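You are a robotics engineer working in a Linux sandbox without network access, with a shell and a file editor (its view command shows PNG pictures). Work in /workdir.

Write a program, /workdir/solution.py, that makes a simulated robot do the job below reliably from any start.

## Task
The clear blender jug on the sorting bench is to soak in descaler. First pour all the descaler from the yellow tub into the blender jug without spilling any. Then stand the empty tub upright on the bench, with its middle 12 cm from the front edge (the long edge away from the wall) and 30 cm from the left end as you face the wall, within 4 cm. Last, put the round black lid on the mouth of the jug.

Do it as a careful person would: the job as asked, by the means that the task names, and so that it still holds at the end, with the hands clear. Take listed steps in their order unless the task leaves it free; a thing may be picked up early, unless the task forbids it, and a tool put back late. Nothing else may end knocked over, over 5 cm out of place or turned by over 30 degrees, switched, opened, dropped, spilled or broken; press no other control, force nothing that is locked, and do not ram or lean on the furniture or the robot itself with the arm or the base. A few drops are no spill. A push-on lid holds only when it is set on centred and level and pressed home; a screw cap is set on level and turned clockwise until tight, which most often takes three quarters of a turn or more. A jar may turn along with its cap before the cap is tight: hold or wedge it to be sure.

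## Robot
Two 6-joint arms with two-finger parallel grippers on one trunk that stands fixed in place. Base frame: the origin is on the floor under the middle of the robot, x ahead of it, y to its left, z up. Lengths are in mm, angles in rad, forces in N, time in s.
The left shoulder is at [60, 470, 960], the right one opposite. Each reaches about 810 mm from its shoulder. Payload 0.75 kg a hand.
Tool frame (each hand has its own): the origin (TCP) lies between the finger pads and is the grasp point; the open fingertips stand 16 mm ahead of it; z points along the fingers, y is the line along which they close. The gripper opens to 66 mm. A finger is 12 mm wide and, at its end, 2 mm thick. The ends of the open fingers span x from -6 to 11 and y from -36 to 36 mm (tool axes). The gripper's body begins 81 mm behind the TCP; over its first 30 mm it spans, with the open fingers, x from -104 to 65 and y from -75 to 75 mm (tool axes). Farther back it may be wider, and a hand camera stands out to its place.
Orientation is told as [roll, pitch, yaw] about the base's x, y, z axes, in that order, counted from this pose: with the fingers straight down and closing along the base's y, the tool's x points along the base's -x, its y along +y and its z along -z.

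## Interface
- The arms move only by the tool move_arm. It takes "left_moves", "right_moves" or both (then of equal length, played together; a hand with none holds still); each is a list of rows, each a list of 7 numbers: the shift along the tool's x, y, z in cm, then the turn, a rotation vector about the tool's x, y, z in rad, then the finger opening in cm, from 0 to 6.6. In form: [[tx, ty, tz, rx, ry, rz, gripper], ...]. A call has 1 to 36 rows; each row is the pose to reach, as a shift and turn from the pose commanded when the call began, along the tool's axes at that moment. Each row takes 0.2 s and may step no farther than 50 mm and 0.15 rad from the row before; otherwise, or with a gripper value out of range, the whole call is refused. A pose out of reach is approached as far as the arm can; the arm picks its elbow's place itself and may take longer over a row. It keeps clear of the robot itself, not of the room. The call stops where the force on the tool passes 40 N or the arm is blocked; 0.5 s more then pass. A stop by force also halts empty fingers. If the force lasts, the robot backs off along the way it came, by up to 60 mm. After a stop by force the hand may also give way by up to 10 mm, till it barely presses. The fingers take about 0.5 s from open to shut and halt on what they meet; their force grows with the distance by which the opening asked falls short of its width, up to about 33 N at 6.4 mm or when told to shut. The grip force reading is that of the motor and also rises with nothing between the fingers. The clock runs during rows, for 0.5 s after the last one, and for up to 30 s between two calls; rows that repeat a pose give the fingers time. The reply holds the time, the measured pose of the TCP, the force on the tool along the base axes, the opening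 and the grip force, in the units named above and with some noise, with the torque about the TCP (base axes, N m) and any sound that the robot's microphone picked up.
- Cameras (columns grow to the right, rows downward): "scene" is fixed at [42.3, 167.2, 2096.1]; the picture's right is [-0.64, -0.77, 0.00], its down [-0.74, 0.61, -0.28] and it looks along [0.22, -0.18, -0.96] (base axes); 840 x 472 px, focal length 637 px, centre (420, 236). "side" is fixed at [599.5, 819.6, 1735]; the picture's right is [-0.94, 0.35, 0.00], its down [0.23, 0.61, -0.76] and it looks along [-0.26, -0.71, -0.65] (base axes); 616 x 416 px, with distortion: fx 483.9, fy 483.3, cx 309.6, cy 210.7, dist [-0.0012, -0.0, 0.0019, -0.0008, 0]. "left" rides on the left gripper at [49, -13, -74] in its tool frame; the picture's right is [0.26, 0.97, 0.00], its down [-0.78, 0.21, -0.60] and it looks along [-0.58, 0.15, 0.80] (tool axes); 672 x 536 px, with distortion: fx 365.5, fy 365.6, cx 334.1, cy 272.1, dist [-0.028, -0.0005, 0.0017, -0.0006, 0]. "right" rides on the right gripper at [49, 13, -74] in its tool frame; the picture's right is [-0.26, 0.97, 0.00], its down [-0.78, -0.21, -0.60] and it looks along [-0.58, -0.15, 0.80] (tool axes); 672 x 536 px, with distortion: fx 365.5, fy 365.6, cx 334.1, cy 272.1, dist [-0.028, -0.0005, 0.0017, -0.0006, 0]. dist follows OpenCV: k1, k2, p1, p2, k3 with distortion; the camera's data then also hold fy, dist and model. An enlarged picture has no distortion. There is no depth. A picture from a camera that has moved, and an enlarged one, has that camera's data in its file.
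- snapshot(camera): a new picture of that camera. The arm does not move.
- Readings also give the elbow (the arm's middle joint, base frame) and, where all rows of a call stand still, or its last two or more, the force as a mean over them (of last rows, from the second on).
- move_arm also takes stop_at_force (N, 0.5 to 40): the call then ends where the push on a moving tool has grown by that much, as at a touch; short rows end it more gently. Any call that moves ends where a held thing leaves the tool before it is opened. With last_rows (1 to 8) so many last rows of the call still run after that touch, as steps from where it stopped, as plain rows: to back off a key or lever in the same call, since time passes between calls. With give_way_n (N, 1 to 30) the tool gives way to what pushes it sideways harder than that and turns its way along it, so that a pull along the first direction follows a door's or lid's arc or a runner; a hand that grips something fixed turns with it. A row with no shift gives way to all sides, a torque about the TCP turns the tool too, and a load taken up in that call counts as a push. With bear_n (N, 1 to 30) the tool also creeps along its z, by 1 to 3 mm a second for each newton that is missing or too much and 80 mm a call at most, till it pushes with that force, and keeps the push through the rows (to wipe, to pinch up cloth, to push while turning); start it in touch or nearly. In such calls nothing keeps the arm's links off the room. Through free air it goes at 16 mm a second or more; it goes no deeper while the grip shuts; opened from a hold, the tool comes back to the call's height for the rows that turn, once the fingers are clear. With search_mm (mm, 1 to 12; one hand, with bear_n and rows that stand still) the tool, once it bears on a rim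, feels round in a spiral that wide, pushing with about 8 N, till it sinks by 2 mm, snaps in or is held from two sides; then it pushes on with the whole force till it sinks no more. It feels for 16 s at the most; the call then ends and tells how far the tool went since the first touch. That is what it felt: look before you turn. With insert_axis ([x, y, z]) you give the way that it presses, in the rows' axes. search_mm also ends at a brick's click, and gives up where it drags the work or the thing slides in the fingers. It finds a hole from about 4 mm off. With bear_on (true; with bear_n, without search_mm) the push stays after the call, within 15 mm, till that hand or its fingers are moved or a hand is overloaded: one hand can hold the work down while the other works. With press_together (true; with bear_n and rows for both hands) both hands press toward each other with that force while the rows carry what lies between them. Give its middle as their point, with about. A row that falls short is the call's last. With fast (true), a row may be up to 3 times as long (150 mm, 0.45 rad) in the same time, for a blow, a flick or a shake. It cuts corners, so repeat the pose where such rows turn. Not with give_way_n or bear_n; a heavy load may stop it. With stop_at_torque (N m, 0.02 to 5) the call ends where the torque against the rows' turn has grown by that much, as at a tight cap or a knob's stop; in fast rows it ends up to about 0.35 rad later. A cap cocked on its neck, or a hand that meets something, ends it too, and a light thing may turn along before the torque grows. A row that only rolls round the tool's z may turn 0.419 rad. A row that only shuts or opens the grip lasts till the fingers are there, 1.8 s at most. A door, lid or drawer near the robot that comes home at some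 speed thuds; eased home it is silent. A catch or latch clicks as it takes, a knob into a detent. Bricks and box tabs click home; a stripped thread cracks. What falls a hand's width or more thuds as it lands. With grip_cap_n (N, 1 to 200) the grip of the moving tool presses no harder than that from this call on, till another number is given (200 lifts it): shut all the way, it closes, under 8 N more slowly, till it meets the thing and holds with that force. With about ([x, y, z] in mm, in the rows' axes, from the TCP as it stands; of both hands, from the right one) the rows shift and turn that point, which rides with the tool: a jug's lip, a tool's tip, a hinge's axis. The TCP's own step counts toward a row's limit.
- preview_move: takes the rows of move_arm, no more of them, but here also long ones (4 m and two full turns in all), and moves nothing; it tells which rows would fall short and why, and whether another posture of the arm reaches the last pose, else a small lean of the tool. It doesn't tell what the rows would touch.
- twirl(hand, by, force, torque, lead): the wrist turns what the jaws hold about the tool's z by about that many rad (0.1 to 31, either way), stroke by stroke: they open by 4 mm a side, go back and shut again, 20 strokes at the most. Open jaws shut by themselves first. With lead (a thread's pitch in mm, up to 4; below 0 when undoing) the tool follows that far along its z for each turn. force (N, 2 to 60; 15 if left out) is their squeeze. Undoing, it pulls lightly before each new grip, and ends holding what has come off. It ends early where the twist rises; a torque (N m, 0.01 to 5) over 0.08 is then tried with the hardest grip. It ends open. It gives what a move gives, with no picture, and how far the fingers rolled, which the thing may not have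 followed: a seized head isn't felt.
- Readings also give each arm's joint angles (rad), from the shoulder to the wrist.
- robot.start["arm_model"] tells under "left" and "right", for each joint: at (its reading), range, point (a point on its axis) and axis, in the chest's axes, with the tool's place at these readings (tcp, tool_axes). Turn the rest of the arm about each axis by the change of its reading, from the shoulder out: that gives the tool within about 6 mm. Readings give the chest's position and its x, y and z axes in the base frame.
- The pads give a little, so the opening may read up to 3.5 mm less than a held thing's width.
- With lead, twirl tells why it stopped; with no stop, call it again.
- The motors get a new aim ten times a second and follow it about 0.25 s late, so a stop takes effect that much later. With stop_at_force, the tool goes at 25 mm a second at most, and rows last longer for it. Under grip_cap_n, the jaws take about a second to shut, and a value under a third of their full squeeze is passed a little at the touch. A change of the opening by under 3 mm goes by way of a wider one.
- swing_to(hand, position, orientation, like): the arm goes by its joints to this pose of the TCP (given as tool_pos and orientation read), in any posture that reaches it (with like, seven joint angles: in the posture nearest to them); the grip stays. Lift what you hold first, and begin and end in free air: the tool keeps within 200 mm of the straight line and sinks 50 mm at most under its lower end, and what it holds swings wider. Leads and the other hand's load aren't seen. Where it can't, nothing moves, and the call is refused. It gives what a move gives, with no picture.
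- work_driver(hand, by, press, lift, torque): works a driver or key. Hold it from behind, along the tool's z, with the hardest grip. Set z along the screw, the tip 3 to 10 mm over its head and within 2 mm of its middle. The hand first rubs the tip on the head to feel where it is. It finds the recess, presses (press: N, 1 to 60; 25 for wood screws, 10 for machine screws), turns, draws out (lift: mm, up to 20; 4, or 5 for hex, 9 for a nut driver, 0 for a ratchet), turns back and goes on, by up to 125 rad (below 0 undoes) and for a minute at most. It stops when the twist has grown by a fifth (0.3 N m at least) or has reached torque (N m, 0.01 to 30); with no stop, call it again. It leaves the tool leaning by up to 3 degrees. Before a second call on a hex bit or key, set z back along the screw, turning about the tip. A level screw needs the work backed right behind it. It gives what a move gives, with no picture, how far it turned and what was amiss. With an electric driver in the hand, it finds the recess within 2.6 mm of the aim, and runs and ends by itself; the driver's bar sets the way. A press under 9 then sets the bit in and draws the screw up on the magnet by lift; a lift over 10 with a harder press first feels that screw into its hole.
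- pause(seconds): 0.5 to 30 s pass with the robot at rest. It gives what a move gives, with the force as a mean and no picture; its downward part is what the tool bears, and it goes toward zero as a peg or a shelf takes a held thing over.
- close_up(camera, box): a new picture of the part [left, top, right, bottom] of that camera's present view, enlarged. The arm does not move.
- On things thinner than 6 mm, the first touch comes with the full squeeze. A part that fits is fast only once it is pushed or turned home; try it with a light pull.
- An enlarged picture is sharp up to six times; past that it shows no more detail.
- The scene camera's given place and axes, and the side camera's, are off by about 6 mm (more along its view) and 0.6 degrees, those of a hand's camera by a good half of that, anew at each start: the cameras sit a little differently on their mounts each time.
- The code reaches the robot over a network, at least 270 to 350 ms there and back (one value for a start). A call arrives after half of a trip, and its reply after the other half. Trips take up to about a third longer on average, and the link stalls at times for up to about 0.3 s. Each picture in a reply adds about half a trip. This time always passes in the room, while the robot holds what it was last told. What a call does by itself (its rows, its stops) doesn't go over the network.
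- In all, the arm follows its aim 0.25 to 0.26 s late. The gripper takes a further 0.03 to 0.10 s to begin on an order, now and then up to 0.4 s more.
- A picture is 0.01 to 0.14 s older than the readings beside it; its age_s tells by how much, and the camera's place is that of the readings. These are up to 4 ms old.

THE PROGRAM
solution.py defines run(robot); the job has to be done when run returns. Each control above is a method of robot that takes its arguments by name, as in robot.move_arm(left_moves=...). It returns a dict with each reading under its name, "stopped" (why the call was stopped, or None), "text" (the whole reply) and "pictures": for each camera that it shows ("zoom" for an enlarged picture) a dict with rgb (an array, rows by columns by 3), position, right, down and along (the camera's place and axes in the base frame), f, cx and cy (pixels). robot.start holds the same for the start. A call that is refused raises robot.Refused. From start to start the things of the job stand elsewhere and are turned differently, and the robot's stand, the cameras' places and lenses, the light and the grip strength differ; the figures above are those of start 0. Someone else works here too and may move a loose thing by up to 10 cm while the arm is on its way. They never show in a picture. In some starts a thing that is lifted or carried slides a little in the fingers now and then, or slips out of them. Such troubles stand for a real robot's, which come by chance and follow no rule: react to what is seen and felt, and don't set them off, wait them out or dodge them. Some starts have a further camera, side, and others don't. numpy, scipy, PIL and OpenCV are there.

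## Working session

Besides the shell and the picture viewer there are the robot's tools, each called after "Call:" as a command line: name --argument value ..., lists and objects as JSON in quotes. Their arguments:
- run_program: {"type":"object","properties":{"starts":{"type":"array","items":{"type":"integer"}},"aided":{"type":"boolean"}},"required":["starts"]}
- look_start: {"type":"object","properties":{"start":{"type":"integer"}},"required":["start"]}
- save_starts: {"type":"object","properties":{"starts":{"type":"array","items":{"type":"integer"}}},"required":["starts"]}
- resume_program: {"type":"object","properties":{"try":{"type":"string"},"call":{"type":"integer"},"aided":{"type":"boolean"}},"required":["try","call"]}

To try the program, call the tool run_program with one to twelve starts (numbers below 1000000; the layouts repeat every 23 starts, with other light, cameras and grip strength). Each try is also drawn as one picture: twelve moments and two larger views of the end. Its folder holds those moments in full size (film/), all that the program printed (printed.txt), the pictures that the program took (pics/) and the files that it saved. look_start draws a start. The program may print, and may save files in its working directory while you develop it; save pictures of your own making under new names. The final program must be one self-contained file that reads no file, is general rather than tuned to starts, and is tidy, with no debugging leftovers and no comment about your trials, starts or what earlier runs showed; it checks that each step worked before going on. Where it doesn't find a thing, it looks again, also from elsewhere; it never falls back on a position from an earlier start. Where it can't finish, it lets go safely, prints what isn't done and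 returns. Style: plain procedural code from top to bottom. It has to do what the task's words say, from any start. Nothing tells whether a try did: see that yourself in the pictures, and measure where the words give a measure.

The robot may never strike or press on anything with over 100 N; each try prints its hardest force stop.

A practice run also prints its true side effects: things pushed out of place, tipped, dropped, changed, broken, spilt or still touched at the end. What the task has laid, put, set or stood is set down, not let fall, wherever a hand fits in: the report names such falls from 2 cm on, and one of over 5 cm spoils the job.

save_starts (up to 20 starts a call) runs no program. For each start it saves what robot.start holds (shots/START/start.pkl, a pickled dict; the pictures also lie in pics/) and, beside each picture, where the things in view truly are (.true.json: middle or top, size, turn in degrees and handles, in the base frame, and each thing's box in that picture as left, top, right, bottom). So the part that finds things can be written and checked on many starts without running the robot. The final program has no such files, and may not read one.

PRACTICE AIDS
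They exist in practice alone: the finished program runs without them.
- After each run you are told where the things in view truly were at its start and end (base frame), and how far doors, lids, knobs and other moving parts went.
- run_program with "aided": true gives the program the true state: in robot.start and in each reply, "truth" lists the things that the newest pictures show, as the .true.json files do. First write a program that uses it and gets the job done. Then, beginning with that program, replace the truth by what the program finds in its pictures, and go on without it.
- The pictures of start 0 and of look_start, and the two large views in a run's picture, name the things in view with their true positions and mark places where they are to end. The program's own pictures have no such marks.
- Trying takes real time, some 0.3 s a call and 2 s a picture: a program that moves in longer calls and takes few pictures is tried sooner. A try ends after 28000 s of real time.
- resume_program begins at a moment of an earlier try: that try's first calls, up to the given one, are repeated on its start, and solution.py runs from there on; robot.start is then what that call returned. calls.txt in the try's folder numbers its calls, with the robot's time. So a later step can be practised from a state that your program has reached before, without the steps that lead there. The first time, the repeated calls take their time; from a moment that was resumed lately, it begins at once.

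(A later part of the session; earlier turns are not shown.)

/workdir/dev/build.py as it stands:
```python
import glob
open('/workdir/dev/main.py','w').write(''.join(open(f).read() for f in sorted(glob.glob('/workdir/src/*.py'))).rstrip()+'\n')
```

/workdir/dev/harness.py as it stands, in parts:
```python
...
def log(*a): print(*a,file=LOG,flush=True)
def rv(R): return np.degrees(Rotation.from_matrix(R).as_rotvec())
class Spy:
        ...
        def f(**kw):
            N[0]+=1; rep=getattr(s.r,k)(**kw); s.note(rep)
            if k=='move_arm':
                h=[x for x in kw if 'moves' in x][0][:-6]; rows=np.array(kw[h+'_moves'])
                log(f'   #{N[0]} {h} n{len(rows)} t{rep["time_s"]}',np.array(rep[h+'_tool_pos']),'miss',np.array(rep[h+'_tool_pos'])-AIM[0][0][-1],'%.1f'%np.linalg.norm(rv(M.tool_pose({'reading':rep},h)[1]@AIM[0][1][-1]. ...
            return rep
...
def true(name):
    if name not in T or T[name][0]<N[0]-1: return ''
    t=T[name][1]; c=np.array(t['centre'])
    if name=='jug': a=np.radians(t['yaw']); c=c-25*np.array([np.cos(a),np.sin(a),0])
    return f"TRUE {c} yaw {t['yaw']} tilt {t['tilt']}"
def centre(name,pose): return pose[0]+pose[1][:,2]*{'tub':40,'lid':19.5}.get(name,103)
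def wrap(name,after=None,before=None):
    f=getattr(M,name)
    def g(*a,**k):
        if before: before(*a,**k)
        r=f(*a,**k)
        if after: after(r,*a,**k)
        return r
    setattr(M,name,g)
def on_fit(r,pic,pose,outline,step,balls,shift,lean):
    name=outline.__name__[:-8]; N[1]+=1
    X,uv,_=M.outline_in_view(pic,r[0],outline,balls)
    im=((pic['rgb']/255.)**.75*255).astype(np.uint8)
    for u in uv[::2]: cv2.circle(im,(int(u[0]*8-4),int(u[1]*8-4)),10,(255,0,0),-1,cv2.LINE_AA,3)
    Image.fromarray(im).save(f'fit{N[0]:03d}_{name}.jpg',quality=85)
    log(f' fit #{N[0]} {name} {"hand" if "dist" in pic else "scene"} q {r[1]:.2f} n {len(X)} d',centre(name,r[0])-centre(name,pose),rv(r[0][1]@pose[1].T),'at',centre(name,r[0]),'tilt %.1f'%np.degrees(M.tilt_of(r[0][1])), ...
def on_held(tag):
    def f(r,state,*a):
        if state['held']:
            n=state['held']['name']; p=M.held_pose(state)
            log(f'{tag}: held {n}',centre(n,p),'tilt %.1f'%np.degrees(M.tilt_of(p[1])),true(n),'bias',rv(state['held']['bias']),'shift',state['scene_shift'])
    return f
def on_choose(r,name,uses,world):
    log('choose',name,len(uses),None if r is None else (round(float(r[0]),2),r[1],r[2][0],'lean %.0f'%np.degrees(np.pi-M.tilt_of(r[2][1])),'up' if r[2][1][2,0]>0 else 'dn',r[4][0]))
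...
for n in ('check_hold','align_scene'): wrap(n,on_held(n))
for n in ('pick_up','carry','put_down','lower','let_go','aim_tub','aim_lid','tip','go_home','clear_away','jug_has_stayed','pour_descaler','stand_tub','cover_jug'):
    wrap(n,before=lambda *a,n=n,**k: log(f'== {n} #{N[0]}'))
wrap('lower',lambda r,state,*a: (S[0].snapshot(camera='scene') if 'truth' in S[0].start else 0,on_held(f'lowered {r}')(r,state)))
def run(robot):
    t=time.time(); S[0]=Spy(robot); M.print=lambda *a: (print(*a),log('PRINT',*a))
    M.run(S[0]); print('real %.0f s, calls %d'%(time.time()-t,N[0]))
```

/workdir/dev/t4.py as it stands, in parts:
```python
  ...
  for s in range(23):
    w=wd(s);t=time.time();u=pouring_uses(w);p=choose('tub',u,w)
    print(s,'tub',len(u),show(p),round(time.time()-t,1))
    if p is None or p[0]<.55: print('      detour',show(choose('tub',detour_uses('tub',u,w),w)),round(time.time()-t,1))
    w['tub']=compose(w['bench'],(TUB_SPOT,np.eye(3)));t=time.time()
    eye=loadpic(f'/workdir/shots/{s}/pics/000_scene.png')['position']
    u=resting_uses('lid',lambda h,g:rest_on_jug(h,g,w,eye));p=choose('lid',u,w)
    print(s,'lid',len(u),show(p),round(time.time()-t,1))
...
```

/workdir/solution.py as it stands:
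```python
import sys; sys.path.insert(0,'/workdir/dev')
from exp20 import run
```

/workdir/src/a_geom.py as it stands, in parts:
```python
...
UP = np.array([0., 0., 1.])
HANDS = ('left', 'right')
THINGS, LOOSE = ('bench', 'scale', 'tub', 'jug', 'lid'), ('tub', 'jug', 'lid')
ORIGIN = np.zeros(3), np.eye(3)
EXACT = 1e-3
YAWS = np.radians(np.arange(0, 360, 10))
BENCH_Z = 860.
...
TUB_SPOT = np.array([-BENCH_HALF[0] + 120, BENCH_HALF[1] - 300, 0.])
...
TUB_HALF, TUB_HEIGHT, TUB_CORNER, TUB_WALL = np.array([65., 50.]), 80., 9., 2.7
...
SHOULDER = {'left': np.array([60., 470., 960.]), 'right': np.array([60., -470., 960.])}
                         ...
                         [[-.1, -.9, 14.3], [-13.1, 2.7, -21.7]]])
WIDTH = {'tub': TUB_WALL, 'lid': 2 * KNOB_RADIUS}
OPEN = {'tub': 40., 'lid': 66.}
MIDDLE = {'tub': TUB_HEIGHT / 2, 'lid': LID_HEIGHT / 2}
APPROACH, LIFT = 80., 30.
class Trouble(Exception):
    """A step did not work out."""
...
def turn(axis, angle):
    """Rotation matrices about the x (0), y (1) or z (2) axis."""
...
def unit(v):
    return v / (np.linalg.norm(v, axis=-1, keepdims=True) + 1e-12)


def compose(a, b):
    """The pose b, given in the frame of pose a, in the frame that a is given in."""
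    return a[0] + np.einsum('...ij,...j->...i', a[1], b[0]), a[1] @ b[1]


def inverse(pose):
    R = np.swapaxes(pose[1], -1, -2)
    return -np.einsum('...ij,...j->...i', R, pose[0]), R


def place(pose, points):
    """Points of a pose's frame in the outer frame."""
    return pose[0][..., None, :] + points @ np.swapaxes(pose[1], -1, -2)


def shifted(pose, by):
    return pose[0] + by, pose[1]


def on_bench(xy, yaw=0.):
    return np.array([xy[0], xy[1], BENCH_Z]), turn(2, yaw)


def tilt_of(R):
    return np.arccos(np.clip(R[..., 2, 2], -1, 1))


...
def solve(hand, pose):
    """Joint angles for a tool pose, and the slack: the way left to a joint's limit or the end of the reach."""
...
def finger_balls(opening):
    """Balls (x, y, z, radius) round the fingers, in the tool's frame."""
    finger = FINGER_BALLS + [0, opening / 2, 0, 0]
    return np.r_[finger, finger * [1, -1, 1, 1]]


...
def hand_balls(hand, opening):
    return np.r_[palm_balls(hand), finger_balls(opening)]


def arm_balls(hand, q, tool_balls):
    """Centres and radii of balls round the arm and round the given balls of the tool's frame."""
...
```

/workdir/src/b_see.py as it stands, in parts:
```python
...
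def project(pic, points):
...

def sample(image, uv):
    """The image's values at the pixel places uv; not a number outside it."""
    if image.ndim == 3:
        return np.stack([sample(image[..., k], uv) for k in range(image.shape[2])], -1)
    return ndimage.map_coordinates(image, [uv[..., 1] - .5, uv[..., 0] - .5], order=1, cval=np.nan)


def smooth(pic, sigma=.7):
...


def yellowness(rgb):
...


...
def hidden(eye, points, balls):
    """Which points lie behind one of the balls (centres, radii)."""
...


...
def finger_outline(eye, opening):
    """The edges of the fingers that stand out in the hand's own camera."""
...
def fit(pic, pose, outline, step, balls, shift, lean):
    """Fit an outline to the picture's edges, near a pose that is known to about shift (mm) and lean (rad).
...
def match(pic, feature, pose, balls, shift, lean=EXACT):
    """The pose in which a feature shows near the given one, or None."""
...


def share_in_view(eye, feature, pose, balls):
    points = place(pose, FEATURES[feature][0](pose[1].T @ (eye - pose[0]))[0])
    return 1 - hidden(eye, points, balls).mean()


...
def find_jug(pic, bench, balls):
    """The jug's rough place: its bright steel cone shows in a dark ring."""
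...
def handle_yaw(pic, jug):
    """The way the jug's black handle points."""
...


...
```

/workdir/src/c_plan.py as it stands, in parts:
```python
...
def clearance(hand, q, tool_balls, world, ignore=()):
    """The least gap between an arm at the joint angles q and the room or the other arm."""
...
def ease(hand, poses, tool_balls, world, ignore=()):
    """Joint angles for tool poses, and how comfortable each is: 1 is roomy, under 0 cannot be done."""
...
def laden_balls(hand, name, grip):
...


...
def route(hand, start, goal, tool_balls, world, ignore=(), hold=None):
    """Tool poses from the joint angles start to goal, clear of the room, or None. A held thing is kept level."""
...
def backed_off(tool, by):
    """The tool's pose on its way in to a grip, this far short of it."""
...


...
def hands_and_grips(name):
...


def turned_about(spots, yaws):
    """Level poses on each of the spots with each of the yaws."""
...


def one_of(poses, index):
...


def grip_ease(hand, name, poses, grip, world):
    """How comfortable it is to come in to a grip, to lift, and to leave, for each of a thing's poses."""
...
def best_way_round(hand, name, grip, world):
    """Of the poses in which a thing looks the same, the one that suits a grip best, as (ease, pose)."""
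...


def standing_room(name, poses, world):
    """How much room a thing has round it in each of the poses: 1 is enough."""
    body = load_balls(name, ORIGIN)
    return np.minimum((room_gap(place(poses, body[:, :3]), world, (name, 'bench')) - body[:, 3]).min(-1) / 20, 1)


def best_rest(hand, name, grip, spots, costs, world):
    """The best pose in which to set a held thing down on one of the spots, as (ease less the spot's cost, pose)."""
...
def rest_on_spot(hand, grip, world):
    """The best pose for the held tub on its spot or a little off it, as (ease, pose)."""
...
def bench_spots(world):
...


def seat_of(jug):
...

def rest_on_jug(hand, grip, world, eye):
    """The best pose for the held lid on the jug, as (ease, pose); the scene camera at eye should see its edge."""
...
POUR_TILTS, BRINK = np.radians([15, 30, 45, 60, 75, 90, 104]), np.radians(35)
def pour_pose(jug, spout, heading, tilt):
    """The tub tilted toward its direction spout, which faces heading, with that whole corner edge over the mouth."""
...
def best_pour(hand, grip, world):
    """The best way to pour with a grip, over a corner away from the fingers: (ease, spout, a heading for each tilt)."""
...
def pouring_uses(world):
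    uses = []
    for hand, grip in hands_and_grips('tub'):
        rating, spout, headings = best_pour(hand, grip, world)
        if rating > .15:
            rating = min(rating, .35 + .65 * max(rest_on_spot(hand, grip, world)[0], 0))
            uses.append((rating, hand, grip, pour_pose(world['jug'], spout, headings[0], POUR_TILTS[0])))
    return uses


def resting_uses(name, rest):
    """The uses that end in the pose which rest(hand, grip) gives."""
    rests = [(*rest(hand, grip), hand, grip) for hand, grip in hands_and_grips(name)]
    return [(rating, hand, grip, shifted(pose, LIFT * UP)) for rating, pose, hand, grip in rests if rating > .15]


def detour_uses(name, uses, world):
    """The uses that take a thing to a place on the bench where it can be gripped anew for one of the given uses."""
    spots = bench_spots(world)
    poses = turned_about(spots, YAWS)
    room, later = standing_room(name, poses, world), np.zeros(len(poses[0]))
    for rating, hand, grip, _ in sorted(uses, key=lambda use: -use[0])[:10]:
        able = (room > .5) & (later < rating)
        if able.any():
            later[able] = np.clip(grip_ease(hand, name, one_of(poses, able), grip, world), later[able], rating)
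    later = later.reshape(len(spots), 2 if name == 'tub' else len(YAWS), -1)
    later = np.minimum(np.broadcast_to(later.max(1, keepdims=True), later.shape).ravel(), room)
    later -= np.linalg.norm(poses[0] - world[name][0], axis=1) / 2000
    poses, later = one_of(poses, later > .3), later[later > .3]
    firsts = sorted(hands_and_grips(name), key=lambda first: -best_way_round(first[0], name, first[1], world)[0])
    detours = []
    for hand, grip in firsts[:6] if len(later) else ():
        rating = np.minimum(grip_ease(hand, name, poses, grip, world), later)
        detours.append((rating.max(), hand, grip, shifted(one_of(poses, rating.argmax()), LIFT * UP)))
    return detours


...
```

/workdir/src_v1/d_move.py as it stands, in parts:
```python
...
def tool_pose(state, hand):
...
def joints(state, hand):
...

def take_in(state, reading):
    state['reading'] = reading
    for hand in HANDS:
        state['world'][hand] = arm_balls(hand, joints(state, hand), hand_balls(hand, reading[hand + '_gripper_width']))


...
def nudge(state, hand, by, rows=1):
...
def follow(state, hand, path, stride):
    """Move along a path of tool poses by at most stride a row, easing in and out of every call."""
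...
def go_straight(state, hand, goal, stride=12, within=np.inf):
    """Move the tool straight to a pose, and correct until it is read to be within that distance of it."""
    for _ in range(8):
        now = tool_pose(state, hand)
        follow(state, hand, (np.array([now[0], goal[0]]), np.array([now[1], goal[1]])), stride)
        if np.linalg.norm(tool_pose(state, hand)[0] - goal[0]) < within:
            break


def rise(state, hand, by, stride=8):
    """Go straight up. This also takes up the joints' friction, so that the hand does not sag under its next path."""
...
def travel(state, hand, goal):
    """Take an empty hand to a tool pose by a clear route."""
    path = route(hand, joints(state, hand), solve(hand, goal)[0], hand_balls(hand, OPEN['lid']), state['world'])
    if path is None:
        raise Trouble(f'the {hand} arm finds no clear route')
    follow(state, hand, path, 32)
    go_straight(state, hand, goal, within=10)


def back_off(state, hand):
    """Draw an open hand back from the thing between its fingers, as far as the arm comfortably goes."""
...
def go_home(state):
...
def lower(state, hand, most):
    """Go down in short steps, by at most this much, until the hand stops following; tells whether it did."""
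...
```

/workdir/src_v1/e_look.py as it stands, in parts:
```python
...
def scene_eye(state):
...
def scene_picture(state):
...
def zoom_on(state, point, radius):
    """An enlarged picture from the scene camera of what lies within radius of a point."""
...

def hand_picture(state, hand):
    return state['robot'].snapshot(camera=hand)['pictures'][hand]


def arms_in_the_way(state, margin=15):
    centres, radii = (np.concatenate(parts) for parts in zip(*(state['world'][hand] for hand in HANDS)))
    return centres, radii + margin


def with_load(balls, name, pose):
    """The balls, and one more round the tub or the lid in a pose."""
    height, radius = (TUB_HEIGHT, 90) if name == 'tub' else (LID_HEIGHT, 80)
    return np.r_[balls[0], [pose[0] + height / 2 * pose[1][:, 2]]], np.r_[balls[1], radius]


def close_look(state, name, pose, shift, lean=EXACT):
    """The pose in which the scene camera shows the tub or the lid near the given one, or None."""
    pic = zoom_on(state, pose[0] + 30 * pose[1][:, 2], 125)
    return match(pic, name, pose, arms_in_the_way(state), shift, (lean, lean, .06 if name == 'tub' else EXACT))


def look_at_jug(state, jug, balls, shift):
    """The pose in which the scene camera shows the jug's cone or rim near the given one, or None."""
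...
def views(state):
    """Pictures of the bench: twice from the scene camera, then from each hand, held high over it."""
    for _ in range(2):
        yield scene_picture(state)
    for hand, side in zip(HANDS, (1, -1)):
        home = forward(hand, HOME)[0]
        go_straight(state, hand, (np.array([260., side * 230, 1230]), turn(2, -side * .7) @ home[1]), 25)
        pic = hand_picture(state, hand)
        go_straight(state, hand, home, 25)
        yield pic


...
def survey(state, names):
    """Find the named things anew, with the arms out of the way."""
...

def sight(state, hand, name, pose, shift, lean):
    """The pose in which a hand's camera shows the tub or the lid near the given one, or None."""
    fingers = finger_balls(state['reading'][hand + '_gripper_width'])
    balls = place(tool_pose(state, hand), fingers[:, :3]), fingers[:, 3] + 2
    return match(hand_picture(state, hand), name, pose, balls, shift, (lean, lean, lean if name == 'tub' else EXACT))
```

```bash
cd /workdir && rm -rf src_v2 && cp -r src src_v2 && python3 - <<'E'
import re
def sub(path,old,new):
    s=open(path).read(); assert s.count(old)==1,(path,old,s.count(old)); open(path,'w').write(s.replace(old,new))
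def between(path,a,b,new):
    s=open(path).read(); i=s.index(a); j=s.index(b,i) if b else len(s); open(path,'w').write(s[:i]+new+s[j:])

# ---- geometry
sub('src/a_geom.py',"""def on_bench(""","""def turned(pose, R):
    \"\"\"The pose turned about its own axes.\"\"\"
    return pose[0], pose[1] @ R


def middle_of(name, pose):
    return pose[0] + MIDDLE[name] * pose[1][:, 2]


def on_bench(""")
sub('src/a_geom.py',"WIDTH = {","CAMERA, OVER_FINGERS = np.array([49., 0., -74.]), np.array([-.29, 0., .957])\nWIDTH = {")
sub('src/b_see.py',"def sample(image, uv):","""def carried(pic, pose):
    \"\"\"The picture with its camera, given in the frame of a pose, in the outer frame.\"\"\"
    axes = {axis: pose[1] @ pic[axis] for axis in ('right', 'down', 'along')}
    return dict(pic, position=pose[0] + pose[1] @ pic['position'], **axes)


def sample(image, uv):""")
sub('src/b_see.py',"def share_in_view(","""def shows_liquid(pic, tub, balls):
    \"\"\"Whether enough of the tub's floor is in view and looks grey, as it does through the descaler.\"\"\"
    eye = place(inverse(tub), pic['position'][None])[0]
    floor = np.array([[x, y, TUB_WALL] for x in range(-55, 56, 5) for y in range(-40, 41, 5)])
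    at_rim = floor + (eye - floor) * (TUB_HEIGHT - TUB_WALL) / (eye[2] - TUB_WALL)
    floor = place(tub, floor[(np.abs(at_rim[:, :2]) < TUB_HALF - 10).all(1)])
    floor = floor[~hidden(pic['position'], floor, balls)]
    return len(floor) > 40 and np.median(yellowness(sample(smooth(pic), project(pic, floor)))) < .3


def share_in_view(""")

# ---- planning
sub('src/c_plan.py',"def standing_room(","""def look_pose(hand, name, pose, grip, world):
    \"\"\"A tool pose near the way in to a grip from which the hand's camera sees all of a thing, clear of the fingers.\"\"\"
    pitch, away = (grid.ravel() for grid in np.meshgrid(np.radians([0, -15, 15, -30, 30]), [285, 245, 205]))
    R, way_in = pose[1] @ grip[1] @ turn(1, pitch), backed_off(compose(pose, grip), APPROACH)
    ray = R @ OVER_FINGERS
    poses = middle_of(name, pose) - away[:, None] * ray - R @ CAMERA, R
    q, rating = ease(hand, poses, hand_balls(hand, OPEN[name]), world)
    way = np.abs(q - solve(hand, way_in)[0]).max(1)
    merit = np.minimum(rating, .6) + np.minimum(-ray[:, 2], .7) + away / 1000 - .3 * way
    return one_of(poses, np.where(rating > .2, merit, -np.inf).argmax()) if rating.max() > .2 else way_in


def standing_room(""")
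between('src/c_plan.py',"def detour_uses(",None,'''def regrip_places(name, uses, world):
    """Poses on the bench in which a thing can be gripped anew for one of the uses, and how well."""
    spots = bench_spots(world)
    poses = turned_about(spots, YAWS)
    room, later = standing_room(name, poses, world), np.zeros(len(poses[0]))
    for rating, hand, grip, _ in sorted(uses, key=lambda use: -use[0])[:10]:
        able = (room > .5) & (later < rating)
        if able.any():
            later[able] = np.clip(grip_ease(hand, name, one_of(poses, able), grip, world), later[able], rating)
    later = later.reshape(len(spots), 2 if name == 'tub' else len(YAWS), -1)
    later = np.minimum(np.broadcast_to(later.max(1, keepdims=True), later.shape).ravel(), room)
    later -= np.linalg.norm(poses[0] - world[name][0], axis=1) / 2000
    return one_of(poses, later > .2), later[later > .2]


def rest_for_regrip(hand, name, grip, places, world):
    """The best of the places for a new grip to set a held thing down on, as (ease, pose)."""
    poses, later = places
    if not len(later):
        return -1, None
    rating = np.minimum(grip_ease(hand, name, poses, grip, world), later)
    return rating.max(), one_of(poses, rating.argmax())


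def detour_uses(name, uses, world):
    """The uses that take a thing to a place on the bench where it can be gripped anew for one of the given uses."""
    places = regrip_places(name, uses, world)
    firsts = sorted(hands_and_grips(name), key=lambda first: -best_way_round(first[0], name, first[1], world)[0])
    return resting_uses(firsts[:8], lambda hand, grip: rest_for_regrip(hand, name, grip, places, world))


def choose(name, uses, world, failed):
    """The use that is best all the way from where the thing is, as (ease, hand, grip, its pose now, its next pose).

    A grip counts for less if it is like one of the failed ones, which are given as (thing, hand, tool's axes).
    """
    plans = []
    for rating, hand, grip, goal in uses:
        first, pose = best_way_round(hand, name, grip, world)
        alike = sum(np.sum(axes * (pose[1] @ grip[1])) > 2.8 for *what, axes in failed if what == [name, hand])
        if min(first, rating) > .15:
            plans.append(((.7 * min(first, rating) + .15 * (first + rating)) * .8 ** alike, hand, grip, pose, goal))
    for plan in sorted(plans, key=lambda plan: -plan[0])[:12]:
        _, hand, grip, pose, goal = plan
        ends = [solve(hand, compose(end, grip))[0] for end in (shifted(pose, LIFT * UP), goal)]
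        if route(hand, *ends, laden_balls(hand, name, grip), world, (name,), inverse(grip)):
            return plan
    return None

''')
between('src/c_plan.py',"def resting_uses(","def regrip_places(",'''def resting_uses(grips, rest):
    """The uses of (hand, grip) pairs that end in the pose which rest(hand, grip) gives."""
    rests = [(*rest(hand, grip), hand, grip) for hand, grip in grips]
    return [(rating, hand, grip, shifted(pose, LIFT * UP)) for rating, pose, hand, grip in rests if rating > .15]


def standing_uses(world):
    return resting_uses(hands_and_grips('tub'), lambda hand, grip: rest_on_spot(hand, grip, world))


def covering_uses(world, eye):
    return resting_uses(hands_and_grips('lid'), lambda hand, grip: rest_on_jug(hand, grip, world, eye))


''')
sub('src/c_plan.py',".35 + .65 * max(rest_on_spot",".45 + .55 * max(rest_on_spot")

# ---- moving
sub('src/d_move.py',"def take_in(",'''def pressed(state, hand):
    """Whether the hand bears on something below it: it is pushed up harder than the joints' friction accounts for."""
    lever = tool_pose(state, hand)[0] - SHOULDER[hand]
    return np.cross(lever, state['reading'][hand + '_wrist_force']) @ unit(np.cross(lever, UP)) > 5500


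def take_in(''')
sub('src/d_move.py',"- goal[0]) < within:","- goal[0]) < within or pressed(state, hand):")
sub('src/d_move.py',"hand_balls(hand, OPEN['lid']), state['world'])","hand_balls(hand, state['opening'][hand]),\n                 state['world'])")

# ---- looking
between('src/e_look.py',"def hand_picture(","def arms_in_the_way(",'''def camera_mount(reading, hand):
    """How a hand's camera sits beside its given place, from where its picture shows the fingers."""
    pic = carried(reading['pictures'][hand], inverse(tool_pose({'reading': reading}, hand)))
    fingers, quality = fit(pic, ORIGIN, lambda eye: finger_outline(eye, reading[hand + '_gripper_width']), dark_step,
                           (np.zeros((0, 3)), np.zeros(0)), 4, .006)
    return inverse(fingers) if quality > .8 else ORIGIN


def hand_view(state, hand, frame):
    """A picture from a hand's camera, and the balls round its fingers, for the hand in the pose frame."""
    take_in(state, state['robot'].snapshot(camera=hand))
    pic = carried(state['reading']['pictures'][hand], compose(state['mount'][hand], inverse(tool_pose(state, hand))))
    fingers = finger_balls(state['reading'][hand + '_gripper_width'])
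    return carried(pic, frame), (place(frame, fingers[:, :3]), fingers[:, 3] + 3)


''')
between('src/e_look.py',"def with_load(","def close_look(",'''def with_load(balls, name, pose):
    """The balls, and one more round the tub or the lid in a pose."""
    return np.r_[balls[0], [middle_of(name, pose)]], np.r_[balls[1], 90 if name == 'tub' else 80]


def shift_scene(state, by):
    """Shift all that the scene camera tells along the bench, so that it agrees with an arm."""
    by = by * (1 - UP)
    state['scene_shift'] = state['scene_shift'] + by
    state['world'].update({name: shifted(state['world'][name], by) for name in THINGS})


''')
sub('src/e_look.py',"pic = zoom_on(state, pose[0] + 30 * pose[1][:, 2], 125)","pic = zoom_on(state, middle_of(name, pose), 125)")
sub('src/e_look.py',"pic = hand_picture(state, hand)\n        go","pic = hand_view(state, hand, tool_pose(state, hand))[0]\n        go")
between('src/e_look.py',"def sight(",None,'''def sight(state, hand, name, pose, shift, lean):
    """Where a hand's camera shows the tub or the lid to stand near a pose, or None.

    The thing stands level, so any slant that it shows tells how the hand is turned from its reading: its bias.
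    """
    tool = turned(tool_pose(state, hand), state['bias'][hand])
    pic, fingers = hand_view(state, hand, tool)
    seen = match(pic, name, pose, fingers, shift, (lean, lean, lean if name == 'tub' else EXACT))
    if seen is None:
        return None
    error = pose[1] @ seen[1].T
    state['bias'][hand] = state['bias'][hand] @ tool[1].T @ error @ tool[1]
    return tool[0] + error @ (seen[0] - tool[0]), pose[1]

''')
E
cat > src/f_job.py <<'E'

# ---------------------------------------------------------------- picking up, carrying and setting down

def held_grip(state):
    """The tool's pose, as it is read, in the frame of the held thing."""
    held = state['held']
    return turned(inverse(held['seen']), state['bias'][held['hand']].T)


def held_pose(state):
    return compose(tool_pose(state, state['held']['hand']), inverse(held_grip(state)))


def gripping(state, hand, name):
    low, high = (1, 8) if name == 'tub' else (42, 56)
    return low < state['reading'][hand + '_gripper_width'] < high


def set_fingers(state, hand, opening):
    state['opening'][hand] = opening
    nudge(state, hand, np.zeros(3), 4)


def check_hold(state, play_across=.5):
    """Make sure that the thing is still in the hand, and note how it has slid; tells whether the camera showed that."""
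    held = state['held']
    if not gripping(state, held['hand'], held['name']):
        raise Trouble(f"the {held['name']} has slipped from the fingers")
    pic, fingers = hand_view(state, held['hand'], ORIGIN)
    for shift, lean in ((2, .03), (7, .12)):
        seen = match(pic, held['name'], held['seen'], fingers, (shift, play_across, shift),
                     (play_across / 100, lean, play_across / 100))
        if seen:
            held['seen'] = seen
            return True
    return False


def align_scene(state, shift):
    """Make the scene camera agree with the arm about the held thing; tells whether it showed that thing."""
    pose, name = held_pose(state), state['held']['name']
    seen = close_look(state, name, pose, (shift, shift, 1), .04)
    if seen:
        shift_scene(state, middle_of(name, pose) - middle_of(name, seen))
    return seen is not None


def first_sight(state, name, hand, grip, pose):
    """Look at a thing from a little way off, with the scene camera and the hand's; gives its pose as the arm has it."""
    travel(state, hand, look_pose(hand, name, pose, grip, state['world']))
    shown = share_in_view(scene_eye(state), name, pose, arms_in_the_way(state)) > .3
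    there = close_look(state, name, pose, (5, 5, EXACT)) if shown else pose
    if there is None or np.linalg.norm(there[0] - pose[0]) > 10:
        raise Trouble(f'the {name} is no longer where it was')
    seen = sight(state, hand, name, pose, (16, 16, 10), .05)
    if seen is None:
        raise Trouble(f'the {hand} camera does not show the {name} where it should be')
    if shown:
        shift_scene(state, seen[0] - there[0])
    state['world'][name] = on_bench(seen[0])[0] if pose[0][2] < BENCH_Z + 100 else seen[0], pose[1]
    return seen


def pick_up(state, name, hand, grip, pose):
    """Grip a thing that stands in a pose, guided by the hand's camera, and lift it."""
    def way_in(short):
        return turned(backed_off(compose(pose, grip), short), state['bias'][hand].T)

    state['opening'][hand], state['bias'][hand] = OPEN[name], np.eye(3)
    state['last_grip'] = name, hand, pose[1] @ grip[1]
    pose = first_sight(state, name, hand, grip, pose)
    travel(state, hand, way_in(APPROACH))
    for short, shift, lean in ((55, 5, .02), (25, 3, .01), (6, 2, .007)):
        go_straight(state, hand, way_in(short), 10, within=4)
        seen = sight(state, hand, name, pose, shift, lean)
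        if seen is None and short > 50:
            raise Trouble(f'the {hand} camera has lost sight of the {name}')
        pose = seen or pose
    go_straight(state, hand, way_in(0), 8, within=2.5)
    if np.linalg.norm(tool_pose(state, hand)[0] - way_in(0)[0]) > 6:
        raise Trouble(f'the fingers do not get to their place on the {name}')
    set_fingers(state, hand, 0.)
    seen = compose(inverse(turned(tool_pose(state, hand), state['bias'][hand])), pose)
    state['held'] = {'hand': hand, 'name': name, 'seen': seen}
    check_hold(state, play_across=2)
    rise(state, hand, LIFT)
    check_hold(state)
    align_scene(state, 10)


def carry(state, goal):
    """Take the held thing to a pose by a clear route, keeping it level."""
    hand, name, grip = state['held']['hand'], state['held']['name'], held_grip(state)
    rise(state, hand, 6)
    q, slack = solve(hand, compose(goal, grip))
    path = slack > 0 and route(hand, joints(state, hand), q, laden_balls(hand, name, grip), state['world'], (name,), inverse(grip))
    if not path:
        raise Trouble(f'there is no clear route for the {name}')
    follow(state, hand, path, 18)
    check_hold(state)


def bring(state, goal, stride=10, within=np.inf):
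    """Take the held thing straight to a pose."""
    go_straight(state, state['held']['hand'], compose(goal, held_grip(state)), stride, within)


def let_go(state):
    hand, name = state['held']['hand'], state['held']['name']
    if gripping(state, hand, name):
        state['world'][name] = held_pose(state)
    state['held'] = None
    set_fingers(state, hand, OPEN[name])
    back_off(state, hand)


def put_down(state, rating, rest):
    """Stand the held thing on the bench in the pose rest, which the arm reaches with that ease."""
    if rating < .05:
        raise Trouble(f"there is no room to set the {state['held']['name']} down")
    carry(state, shifted(rest, LIFT * UP))
    bring(state, shifted(rest, 18 * UP), within=4)
    if not lower(state, state['held']['hand'], 40):
        raise Trouble(f"the {state['held']['name']} does not come to rest on the bench")
    let_go(state)


def put_down_for(state, uses):
    """Stand the held thing where it can be gripped anew for one of the uses."""
    hand, name, world = state['held']['hand'], state['held']['name'], state['world']
    put_down(state, *rest_for_regrip(hand, name, held_grip(state), regrip_places(name, uses, world), world))


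def take(state, name, find_uses):
    """Pick a thing up with a grip that suits its use, after shifting it on the bench if it stands badly for that."""
    world = state['world']
    uses = find_uses(world)
    plan = choose(name, uses, world, state['failed'])
    if plan is None or plan[0] < .55:
        detour = choose(name, detour_uses(name, uses, world), world, state['failed'])
        if detour and (plan is None or detour[0] > plan[0] + .2):
            pick_up(state, name, *detour[1:4])
            put_down_for(state, uses)
            survey(state, LOOSE)
            plan = choose(name, find_uses(world), world, state['failed'])
    if plan is None:
        raise Trouble(f'the {name} is out of reach')
    pick_up(state, name, *plan[1:4])


def jug_share(state, balls):
    return np.mean([share_in_view(scene_eye(state), part, state['world']['jug'], balls) for part in ('cone', 'rim')])


def lookout_near(state, goal):
    """A pose for the held thing near goal in which it and the arm hide little of the jug from the scene camera."""
    hand, name, grip = state['held']['hand'], state['held']['name'], held_grip(state)
    offsets = np.concatenate([np.zeros((1, 3))] + [r * turn(2, YAWS[::3])[:, :, 0] for r in (50, 90, 130, 170)])
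    poses = goal[0] + offsets, np.array([goal[1]] * len(offsets))
    q, rating = ease(hand, compose(poses, grip), laden_balls(hand, name, grip), state['world'], (name,))
    merit = np.full(len(q), -1.)
    for k in np.nonzero((rating > .3) & (np.abs(q - q[0]).max(1) < 1))[0]:
        centres, radii = arm_balls(hand, q[k], hand_balls(hand, WIDTH[name]))
        share = jug_share(state, with_load((centres, radii + 15), name, one_of(poses, k)))
        merit[k] = min(share, .8) - np.linalg.norm(offsets[k]) / 800
    return one_of(poses, merit.argmax())


def jug_has_stayed(state):
    """Look at the jug past the held thing and note where it is; tells whether that is about where it was."""
    world, before = state['world'], state['world']['jug']
    balls = with_load(arms_in_the_way(state), state['held']['name'], held_pose(state))
    if jug_share(state, balls) < .25:
        return True
    jug = look_at_jug(state, before, balls, 5)
    if jug is None:
        pic = scene_picture(state)
        jug = find_jug(pic, world['bench'], balls)
        jug = jug and look_at_jug(state, jug, balls, 12)
        if jug is None:
            raise Trouble('the jug is no longer where it was')
        jug = on_bench(jug[0], handle_yaw(pic, jug))
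    world['jug'] = jug
    return np.linalg.norm(jug[0] - before[0]) < 12


# ---------------------------------------------------------------- the job

def tip(state, spout, headings, last, stride):
    """Tilt the held tub over the jug from its present angle to another."""
    tilts = np.linspace(tilt_of(held_pose(state)[1]), last, 40)
    poses = pour_pose(state['world']['jug'], spout, np.interp(tilts, POUR_TILTS, headings), tilts)
    follow(state, state['held']['hand'], compose(poses, held_grip(state)), stride)


def aim_tub(state):
    """Bring the tub over the jug and tilt it to just short of pouring; gives the spout and headings, or None."""
    rating, spout, headings = best_pour(state['held']['hand'], held_grip(state), state['world'])
    if rating < .1:
        raise Trouble('this grip does not reach the jug')
    carry(state, lookout_near(state, pour_pose(state['world']['jug'], spout, headings[0], POUR_TILTS[0])))
    align_scene(state, 10)
    if not jug_has_stayed(state):
        return None
    bring(state, pour_pose(state['world']['jug'], spout, headings[0], POUR_TILTS[0]), within=6)
    tip(state, spout, headings, BRINK, 12)
    if not check_hold(state) | align_scene(state, 8):
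        raise Trouble('no camera shows how the tub hangs over the jug')
    if not jug_has_stayed(state):
        return None
    bring(state, pour_pose(state['world']['jug'], spout, np.interp(BRINK, POUR_TILTS, headings), BRINK), within=4)
    return spout, headings


def empty_tub(state, spout, headings):
    """Tip the tub past level, let it drain, and tip it back whatever happens; tells whether it was past level."""
    try:
        for stride in (7, 5):
            tip(state, spout, headings, POUR_TILTS[-1], stride)
            take_in(state, state['robot'].pause(seconds=4))
            check_hold(state)
            if tilt_of(held_pose(state)[1]) > DRAINED:
                return True
        return False
    finally:
        tip(state, spout, headings, POUR_TILTS[0], 20)


def pour_descaler(state):
    survey(state, LOOSE)
    take(state, 'tub', pouring_uses)
    for _ in range(2):
        aim = aim_tub(state) or aim_tub(state) or aim_tub(state)
        if aim is None:
            raise Trouble('the jug does not stay in place')
        if not empty_tub(state, *aim):
            raise Trouble('the tub does not tip far enough')
        check_hold(state)
        tub = held_pose(state)
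        if not shows_liquid(zoom_on(state, middle_of('tub', tub), 125), tub, arms_in_the_way(state)):
            return


def tub_on_spot(world):
    spot = place(world['bench'], TUB_SPOT[None])[0]
    return np.linalg.norm((world['tub'][0] - spot)[:2]) < 30


def stand_tub(state):
    world = state['world']
    if state['held'] and rest_on_spot(state['held']['hand'], held_grip(state), world)[0] < .1:
        put_down_for(state, standing_uses(world))
    if not state['held']:
        survey(state, ('tub',))
        if tub_on_spot(world):
            return
        take(state, 'tub', standing_uses)
    put_down(state, *rest_on_spot(state['held']['hand'], held_grip(state), world))
    survey(state, ('tub',))
    if not tub_on_spot(world):
        raise Trouble('the tub stands off its spot')


def aim_lid(state):
    """Bring the lid to hover level over the middle of the jug's mouth; tells whether the jug has stayed meanwhile."""
    world = state['world']
    rating, (seat, R) = rest_on_jug(state['held']['hand'], held_grip(state), world, scene_eye(state))
    if rating < .05:
        raise Trouble('this grip does not reach the jug')
    carry(state, lookout_near(state, (seat + (LIFT + 5) * UP, R)))
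    if not jug_has_stayed(state):
        return False
    bring(state, (seat_of(world['jug']) + (LIFT + 3) * UP, R), within=4)
    check_hold(state)
    for shift, height in ((8, 25), (4, 20), (3, 18), (3, 17)):
        if not align_scene(state, shift):
            raise Trouble('the scene camera does not show the lid over the jug')
        if height < 20 and np.linalg.norm((held_pose(state)[0] - world['jug'][0])[:2]) < 1.5:
            break
        bring(state, (seat_of(world['jug']) + height * UP, R), 6, within=1.5)
    return True


def seat_lid(state):
    """Lower the held lid into the jug's mouth; if it stops short of its seat, lift it off again."""
    hand = state['held']['hand']
    if lower(state, hand, 35) and held_pose(state)[0][2] < seat_of(state['world']['jug'])[2] + 7:
        return True
    rise(state, hand, LIFT)
    return False


def cover_jug(state):
    world = state['world']
    if world['lid'][0][2] < BENCH_Z + 100:
        survey(state, ('jug', 'lid'))
    take(state, 'lid', lambda world: covering_uses(world, scene_eye(state)))
    world['lid'] = on_bench(world['lid'][0])
    if not any(aim_lid(state) and seat_lid(state) for _ in range(4)):
        raise Trouble('the lid does not go into the mouth of the jug')
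    let_go(state)
    go_home(state)
    seat = seat_of(world['jug'])
    lid = close_look(state, 'lid', (seat, np.eye(3)), (5, 5, EXACT), .05)
    world['lid'] = lid or on_bench(seat)
    if lid is None or np.linalg.norm(lid[0] - seat) > 5 or tilt_of(lid[1]) > .07:
        raise Trouble('the lid does not sit in the mouth of the jug')


def clear_away(state):
    """Stand whatever is held on the bench, open the hands and take them home."""
    held, world = state['held'], state['world']
    if held and gripping(state, held['hand'], held['name']):
        spots = bench_spots(world)
        costs = np.linalg.norm(spots - world[held['name']][0], axis=1) / 1000
        put_down(state, *best_rest(held['hand'], held['name'], held_grip(state), spots, costs, world))
    elif held:
        let_go(state)
    for hand in HANDS:
        if 'bench' in world and clearance(hand, joints(state, hand), finger_balls(0), world) < 15:
            back_off(state, hand)
    go_home(state)


def attempt(step, state):
    """Run a step; tells whether it worked."""
    try:
        step(state)
    except Trouble as trouble:
        print(f'Trouble: {trouble}.')
        return False
    return True


def run(robot):
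    state = {'robot': robot, 'world': {}, 'held': None, 'opening': dict.fromkeys(HANDS, OPEN['lid']),
             'scene': robot.start['pictures']['scene'], 'scene_shift': np.zeros(3), 'failed': [],
             'mount': {hand: camera_mount(robot.start, hand) for hand in HANDS}, 'bias': {}}
    take_in(state, robot.start)
    steps = [('pour the descaler into the jug', pour_descaler), ('stand the tub on its spot', stand_tub),
             ('put the lid on the jug', cover_jug), ('leave the tub on its spot', stand_tub)]
    tries_left = 8
    while steps and tries_left:
        state['last_grip'] = None
        if attempt(steps[0][1], state):
            steps.pop(0)
            continue
        state['failed'] += [state['last_grip']] if state['last_grip'] else []
        tries_left = tries_left - 1 if any(attempt(clear_away, state) for _ in range(4)) else 0
    for what, _ in steps:
        print(f'Not done: {what}.')
E
sed -i 's/^POUR_TILTS, BRINK = .*/POUR_TILTS, BRINK, DRAINED = np.radians([15, 30, 45, 60, 75, 90, 104]), np.radians(35), np.radians(98)/' src/c_plan.py
python3 dev/build.py && cd dev && python3 -c "import main"; python3 - <<'E'
s=open('/workdir/dev/harness.py').read()
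s=s.replace("name=outline.__name__[:-8]; N[1]+=1","name=outline.__name__[:-8] or 'fingers'; N[1]+=1")
s=s.replace("rv(state['held']['bias'])","rv(state['bias'][state['held']['hand']])")
s=s.replace("def f(r,state,*a):","def f(r,state,*a,**k):").replace("log(f'{tag}: held","log(f'{tag} {r}: held")
s=s.replace("def on_choose(r,name,uses,world):","def on_choose(r,name,uses,world,failed):")
s=s.replace("('pick_up','carry',","('pick_up','travel','empty_tub','seat_lid','carry',")
s=s.replace("on_held(f'lowered {r}')","on_held('lowered')")
s=s.replace("def run(robot):","""wrap('sight',lambda r,state,hand,name,*a: log('sight',name,r and centre(name,r),true(name),'bias',rv(state['bias'][hand])))
def on_liquid(r,pic,tub,balls): log('liquid',r); Image.fromarray(pic['rgb']).save(f'liq{N[0]:03d}.jpg')
wrap('shows_liquid',on_liquid)
wrap('best_pour',lambda r,hand,grip,world: log('pour rating %.2f'%r[0]) if sys._getframe(2).f_code.co_name=='aim_tub' else 0)
def run(robot):""")
open('/workdir/dev/harness.py','w').write(s)
open('/workdir/solution.py','w').write("import sys; sys.path.insert(0,'/workdir/dev')\nfrom harness import run\n")
E
sed -i "s/choose('tub',u,w)/choose('tub',u,w,[])/; s/choose('lid',u,w)/choose('lid',u,w,[])/; s/,u,w),w))/,u,w),w,[]))/; s/resting_uses('lid',lambda h,g:rest_on_jug(h,g,w,eye))/covering_uses(w,eye)/" t4.py; cat t4.py | tail -12
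```

```text
    rt,h,g,a,b=p
    return f"{rt:.2f} {h} {g[0]} lean {np.degrees(np.pi-tilt_of(g[1])):.0f} {'up' if g[1][2,0]>0 else 'dn'} -> {b[0]}"
if __name__=='__main__':
  for s in range(23):
    w=wd(s);t=time.time();u=pouring_uses(w);p=choose('tub',u,w,[])
    print(s,'tub',len(u),show(p),round(time.time()-t,1))
    if p is None or p[0]<.55: print('      detour',show(choose('tub',detour_uses('tub',u,w),w,[])),round(time.time()-t,1))
    w['tub']=compose(w['bench'],(TUB_SPOT,np.eye(3)));t=time.time()
    eye=loadpic(f'/workdir/shots/{s}/pics/000_scene.png')['position']
    u=covering_uses(w,eye);p=choose('lid',u,w,[])
    print(s,'lid',len(u),show(p),round(time.time()-t,1))
    if p is None or p[0]<.55: print('      detour',show(choose('lid',detour_uses('lid',u,w),w,[])),round(time.time()-t,1))
```

```bash
cd /workdir && cat solution.py && python3 dev/build.py && cd dev && python3 -c "import main; print('ok')" && python3 -m pyflakes main.py 2>/dev/null; grep -n "def first_sight" -A18 main.py
```

```text
import sys; sys.path.insert(0,'/workdir/dev')
from harness import run
ok
1208:def first_sight(state, name, hand, grip, pose):
1209-    """Look at a thing from a little way off, with the scene camera and the hand's; gives its pose as the arm has it."""
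1210-    travel(state, hand, look_pose(hand, name, pose, grip, state['world']))
1211-    shown = share_in_view(scene_eye(state), name, pose, arms_in_the_way(state)) > .3
1212-    there = close_look(state, name, pose, (5, 5, EXACT)) if shown else pose
1213-    if there is None or np.linalg.norm(there[0] - pose[0]) > 10:
1214-        raise Trouble(f'the {name} is no longer where it was')
1215-    seen = sight(state, hand, name, pose, (16, 16, 10), .05)
1216-    if seen is None:
1217-        raise Trouble(f'the {hand} camera does not show the {name} where it should be')
1218-    if shown:
1219-        shift_scene(state, seen[0] - there[0])
1220-    state['world'][name] = on_bench(seen[0])[0] if pose[0][2] < BENCH_Z + 100 else seen[0], pose[1]
1221-    return seen
1222-
1223-
1224-def pick_up(state, name, hand, grip, pose):
1225-    """Grip a thing that stands in a pose, guided by the hand's camera, and lift it."""
1226-    def way_in(short):
```

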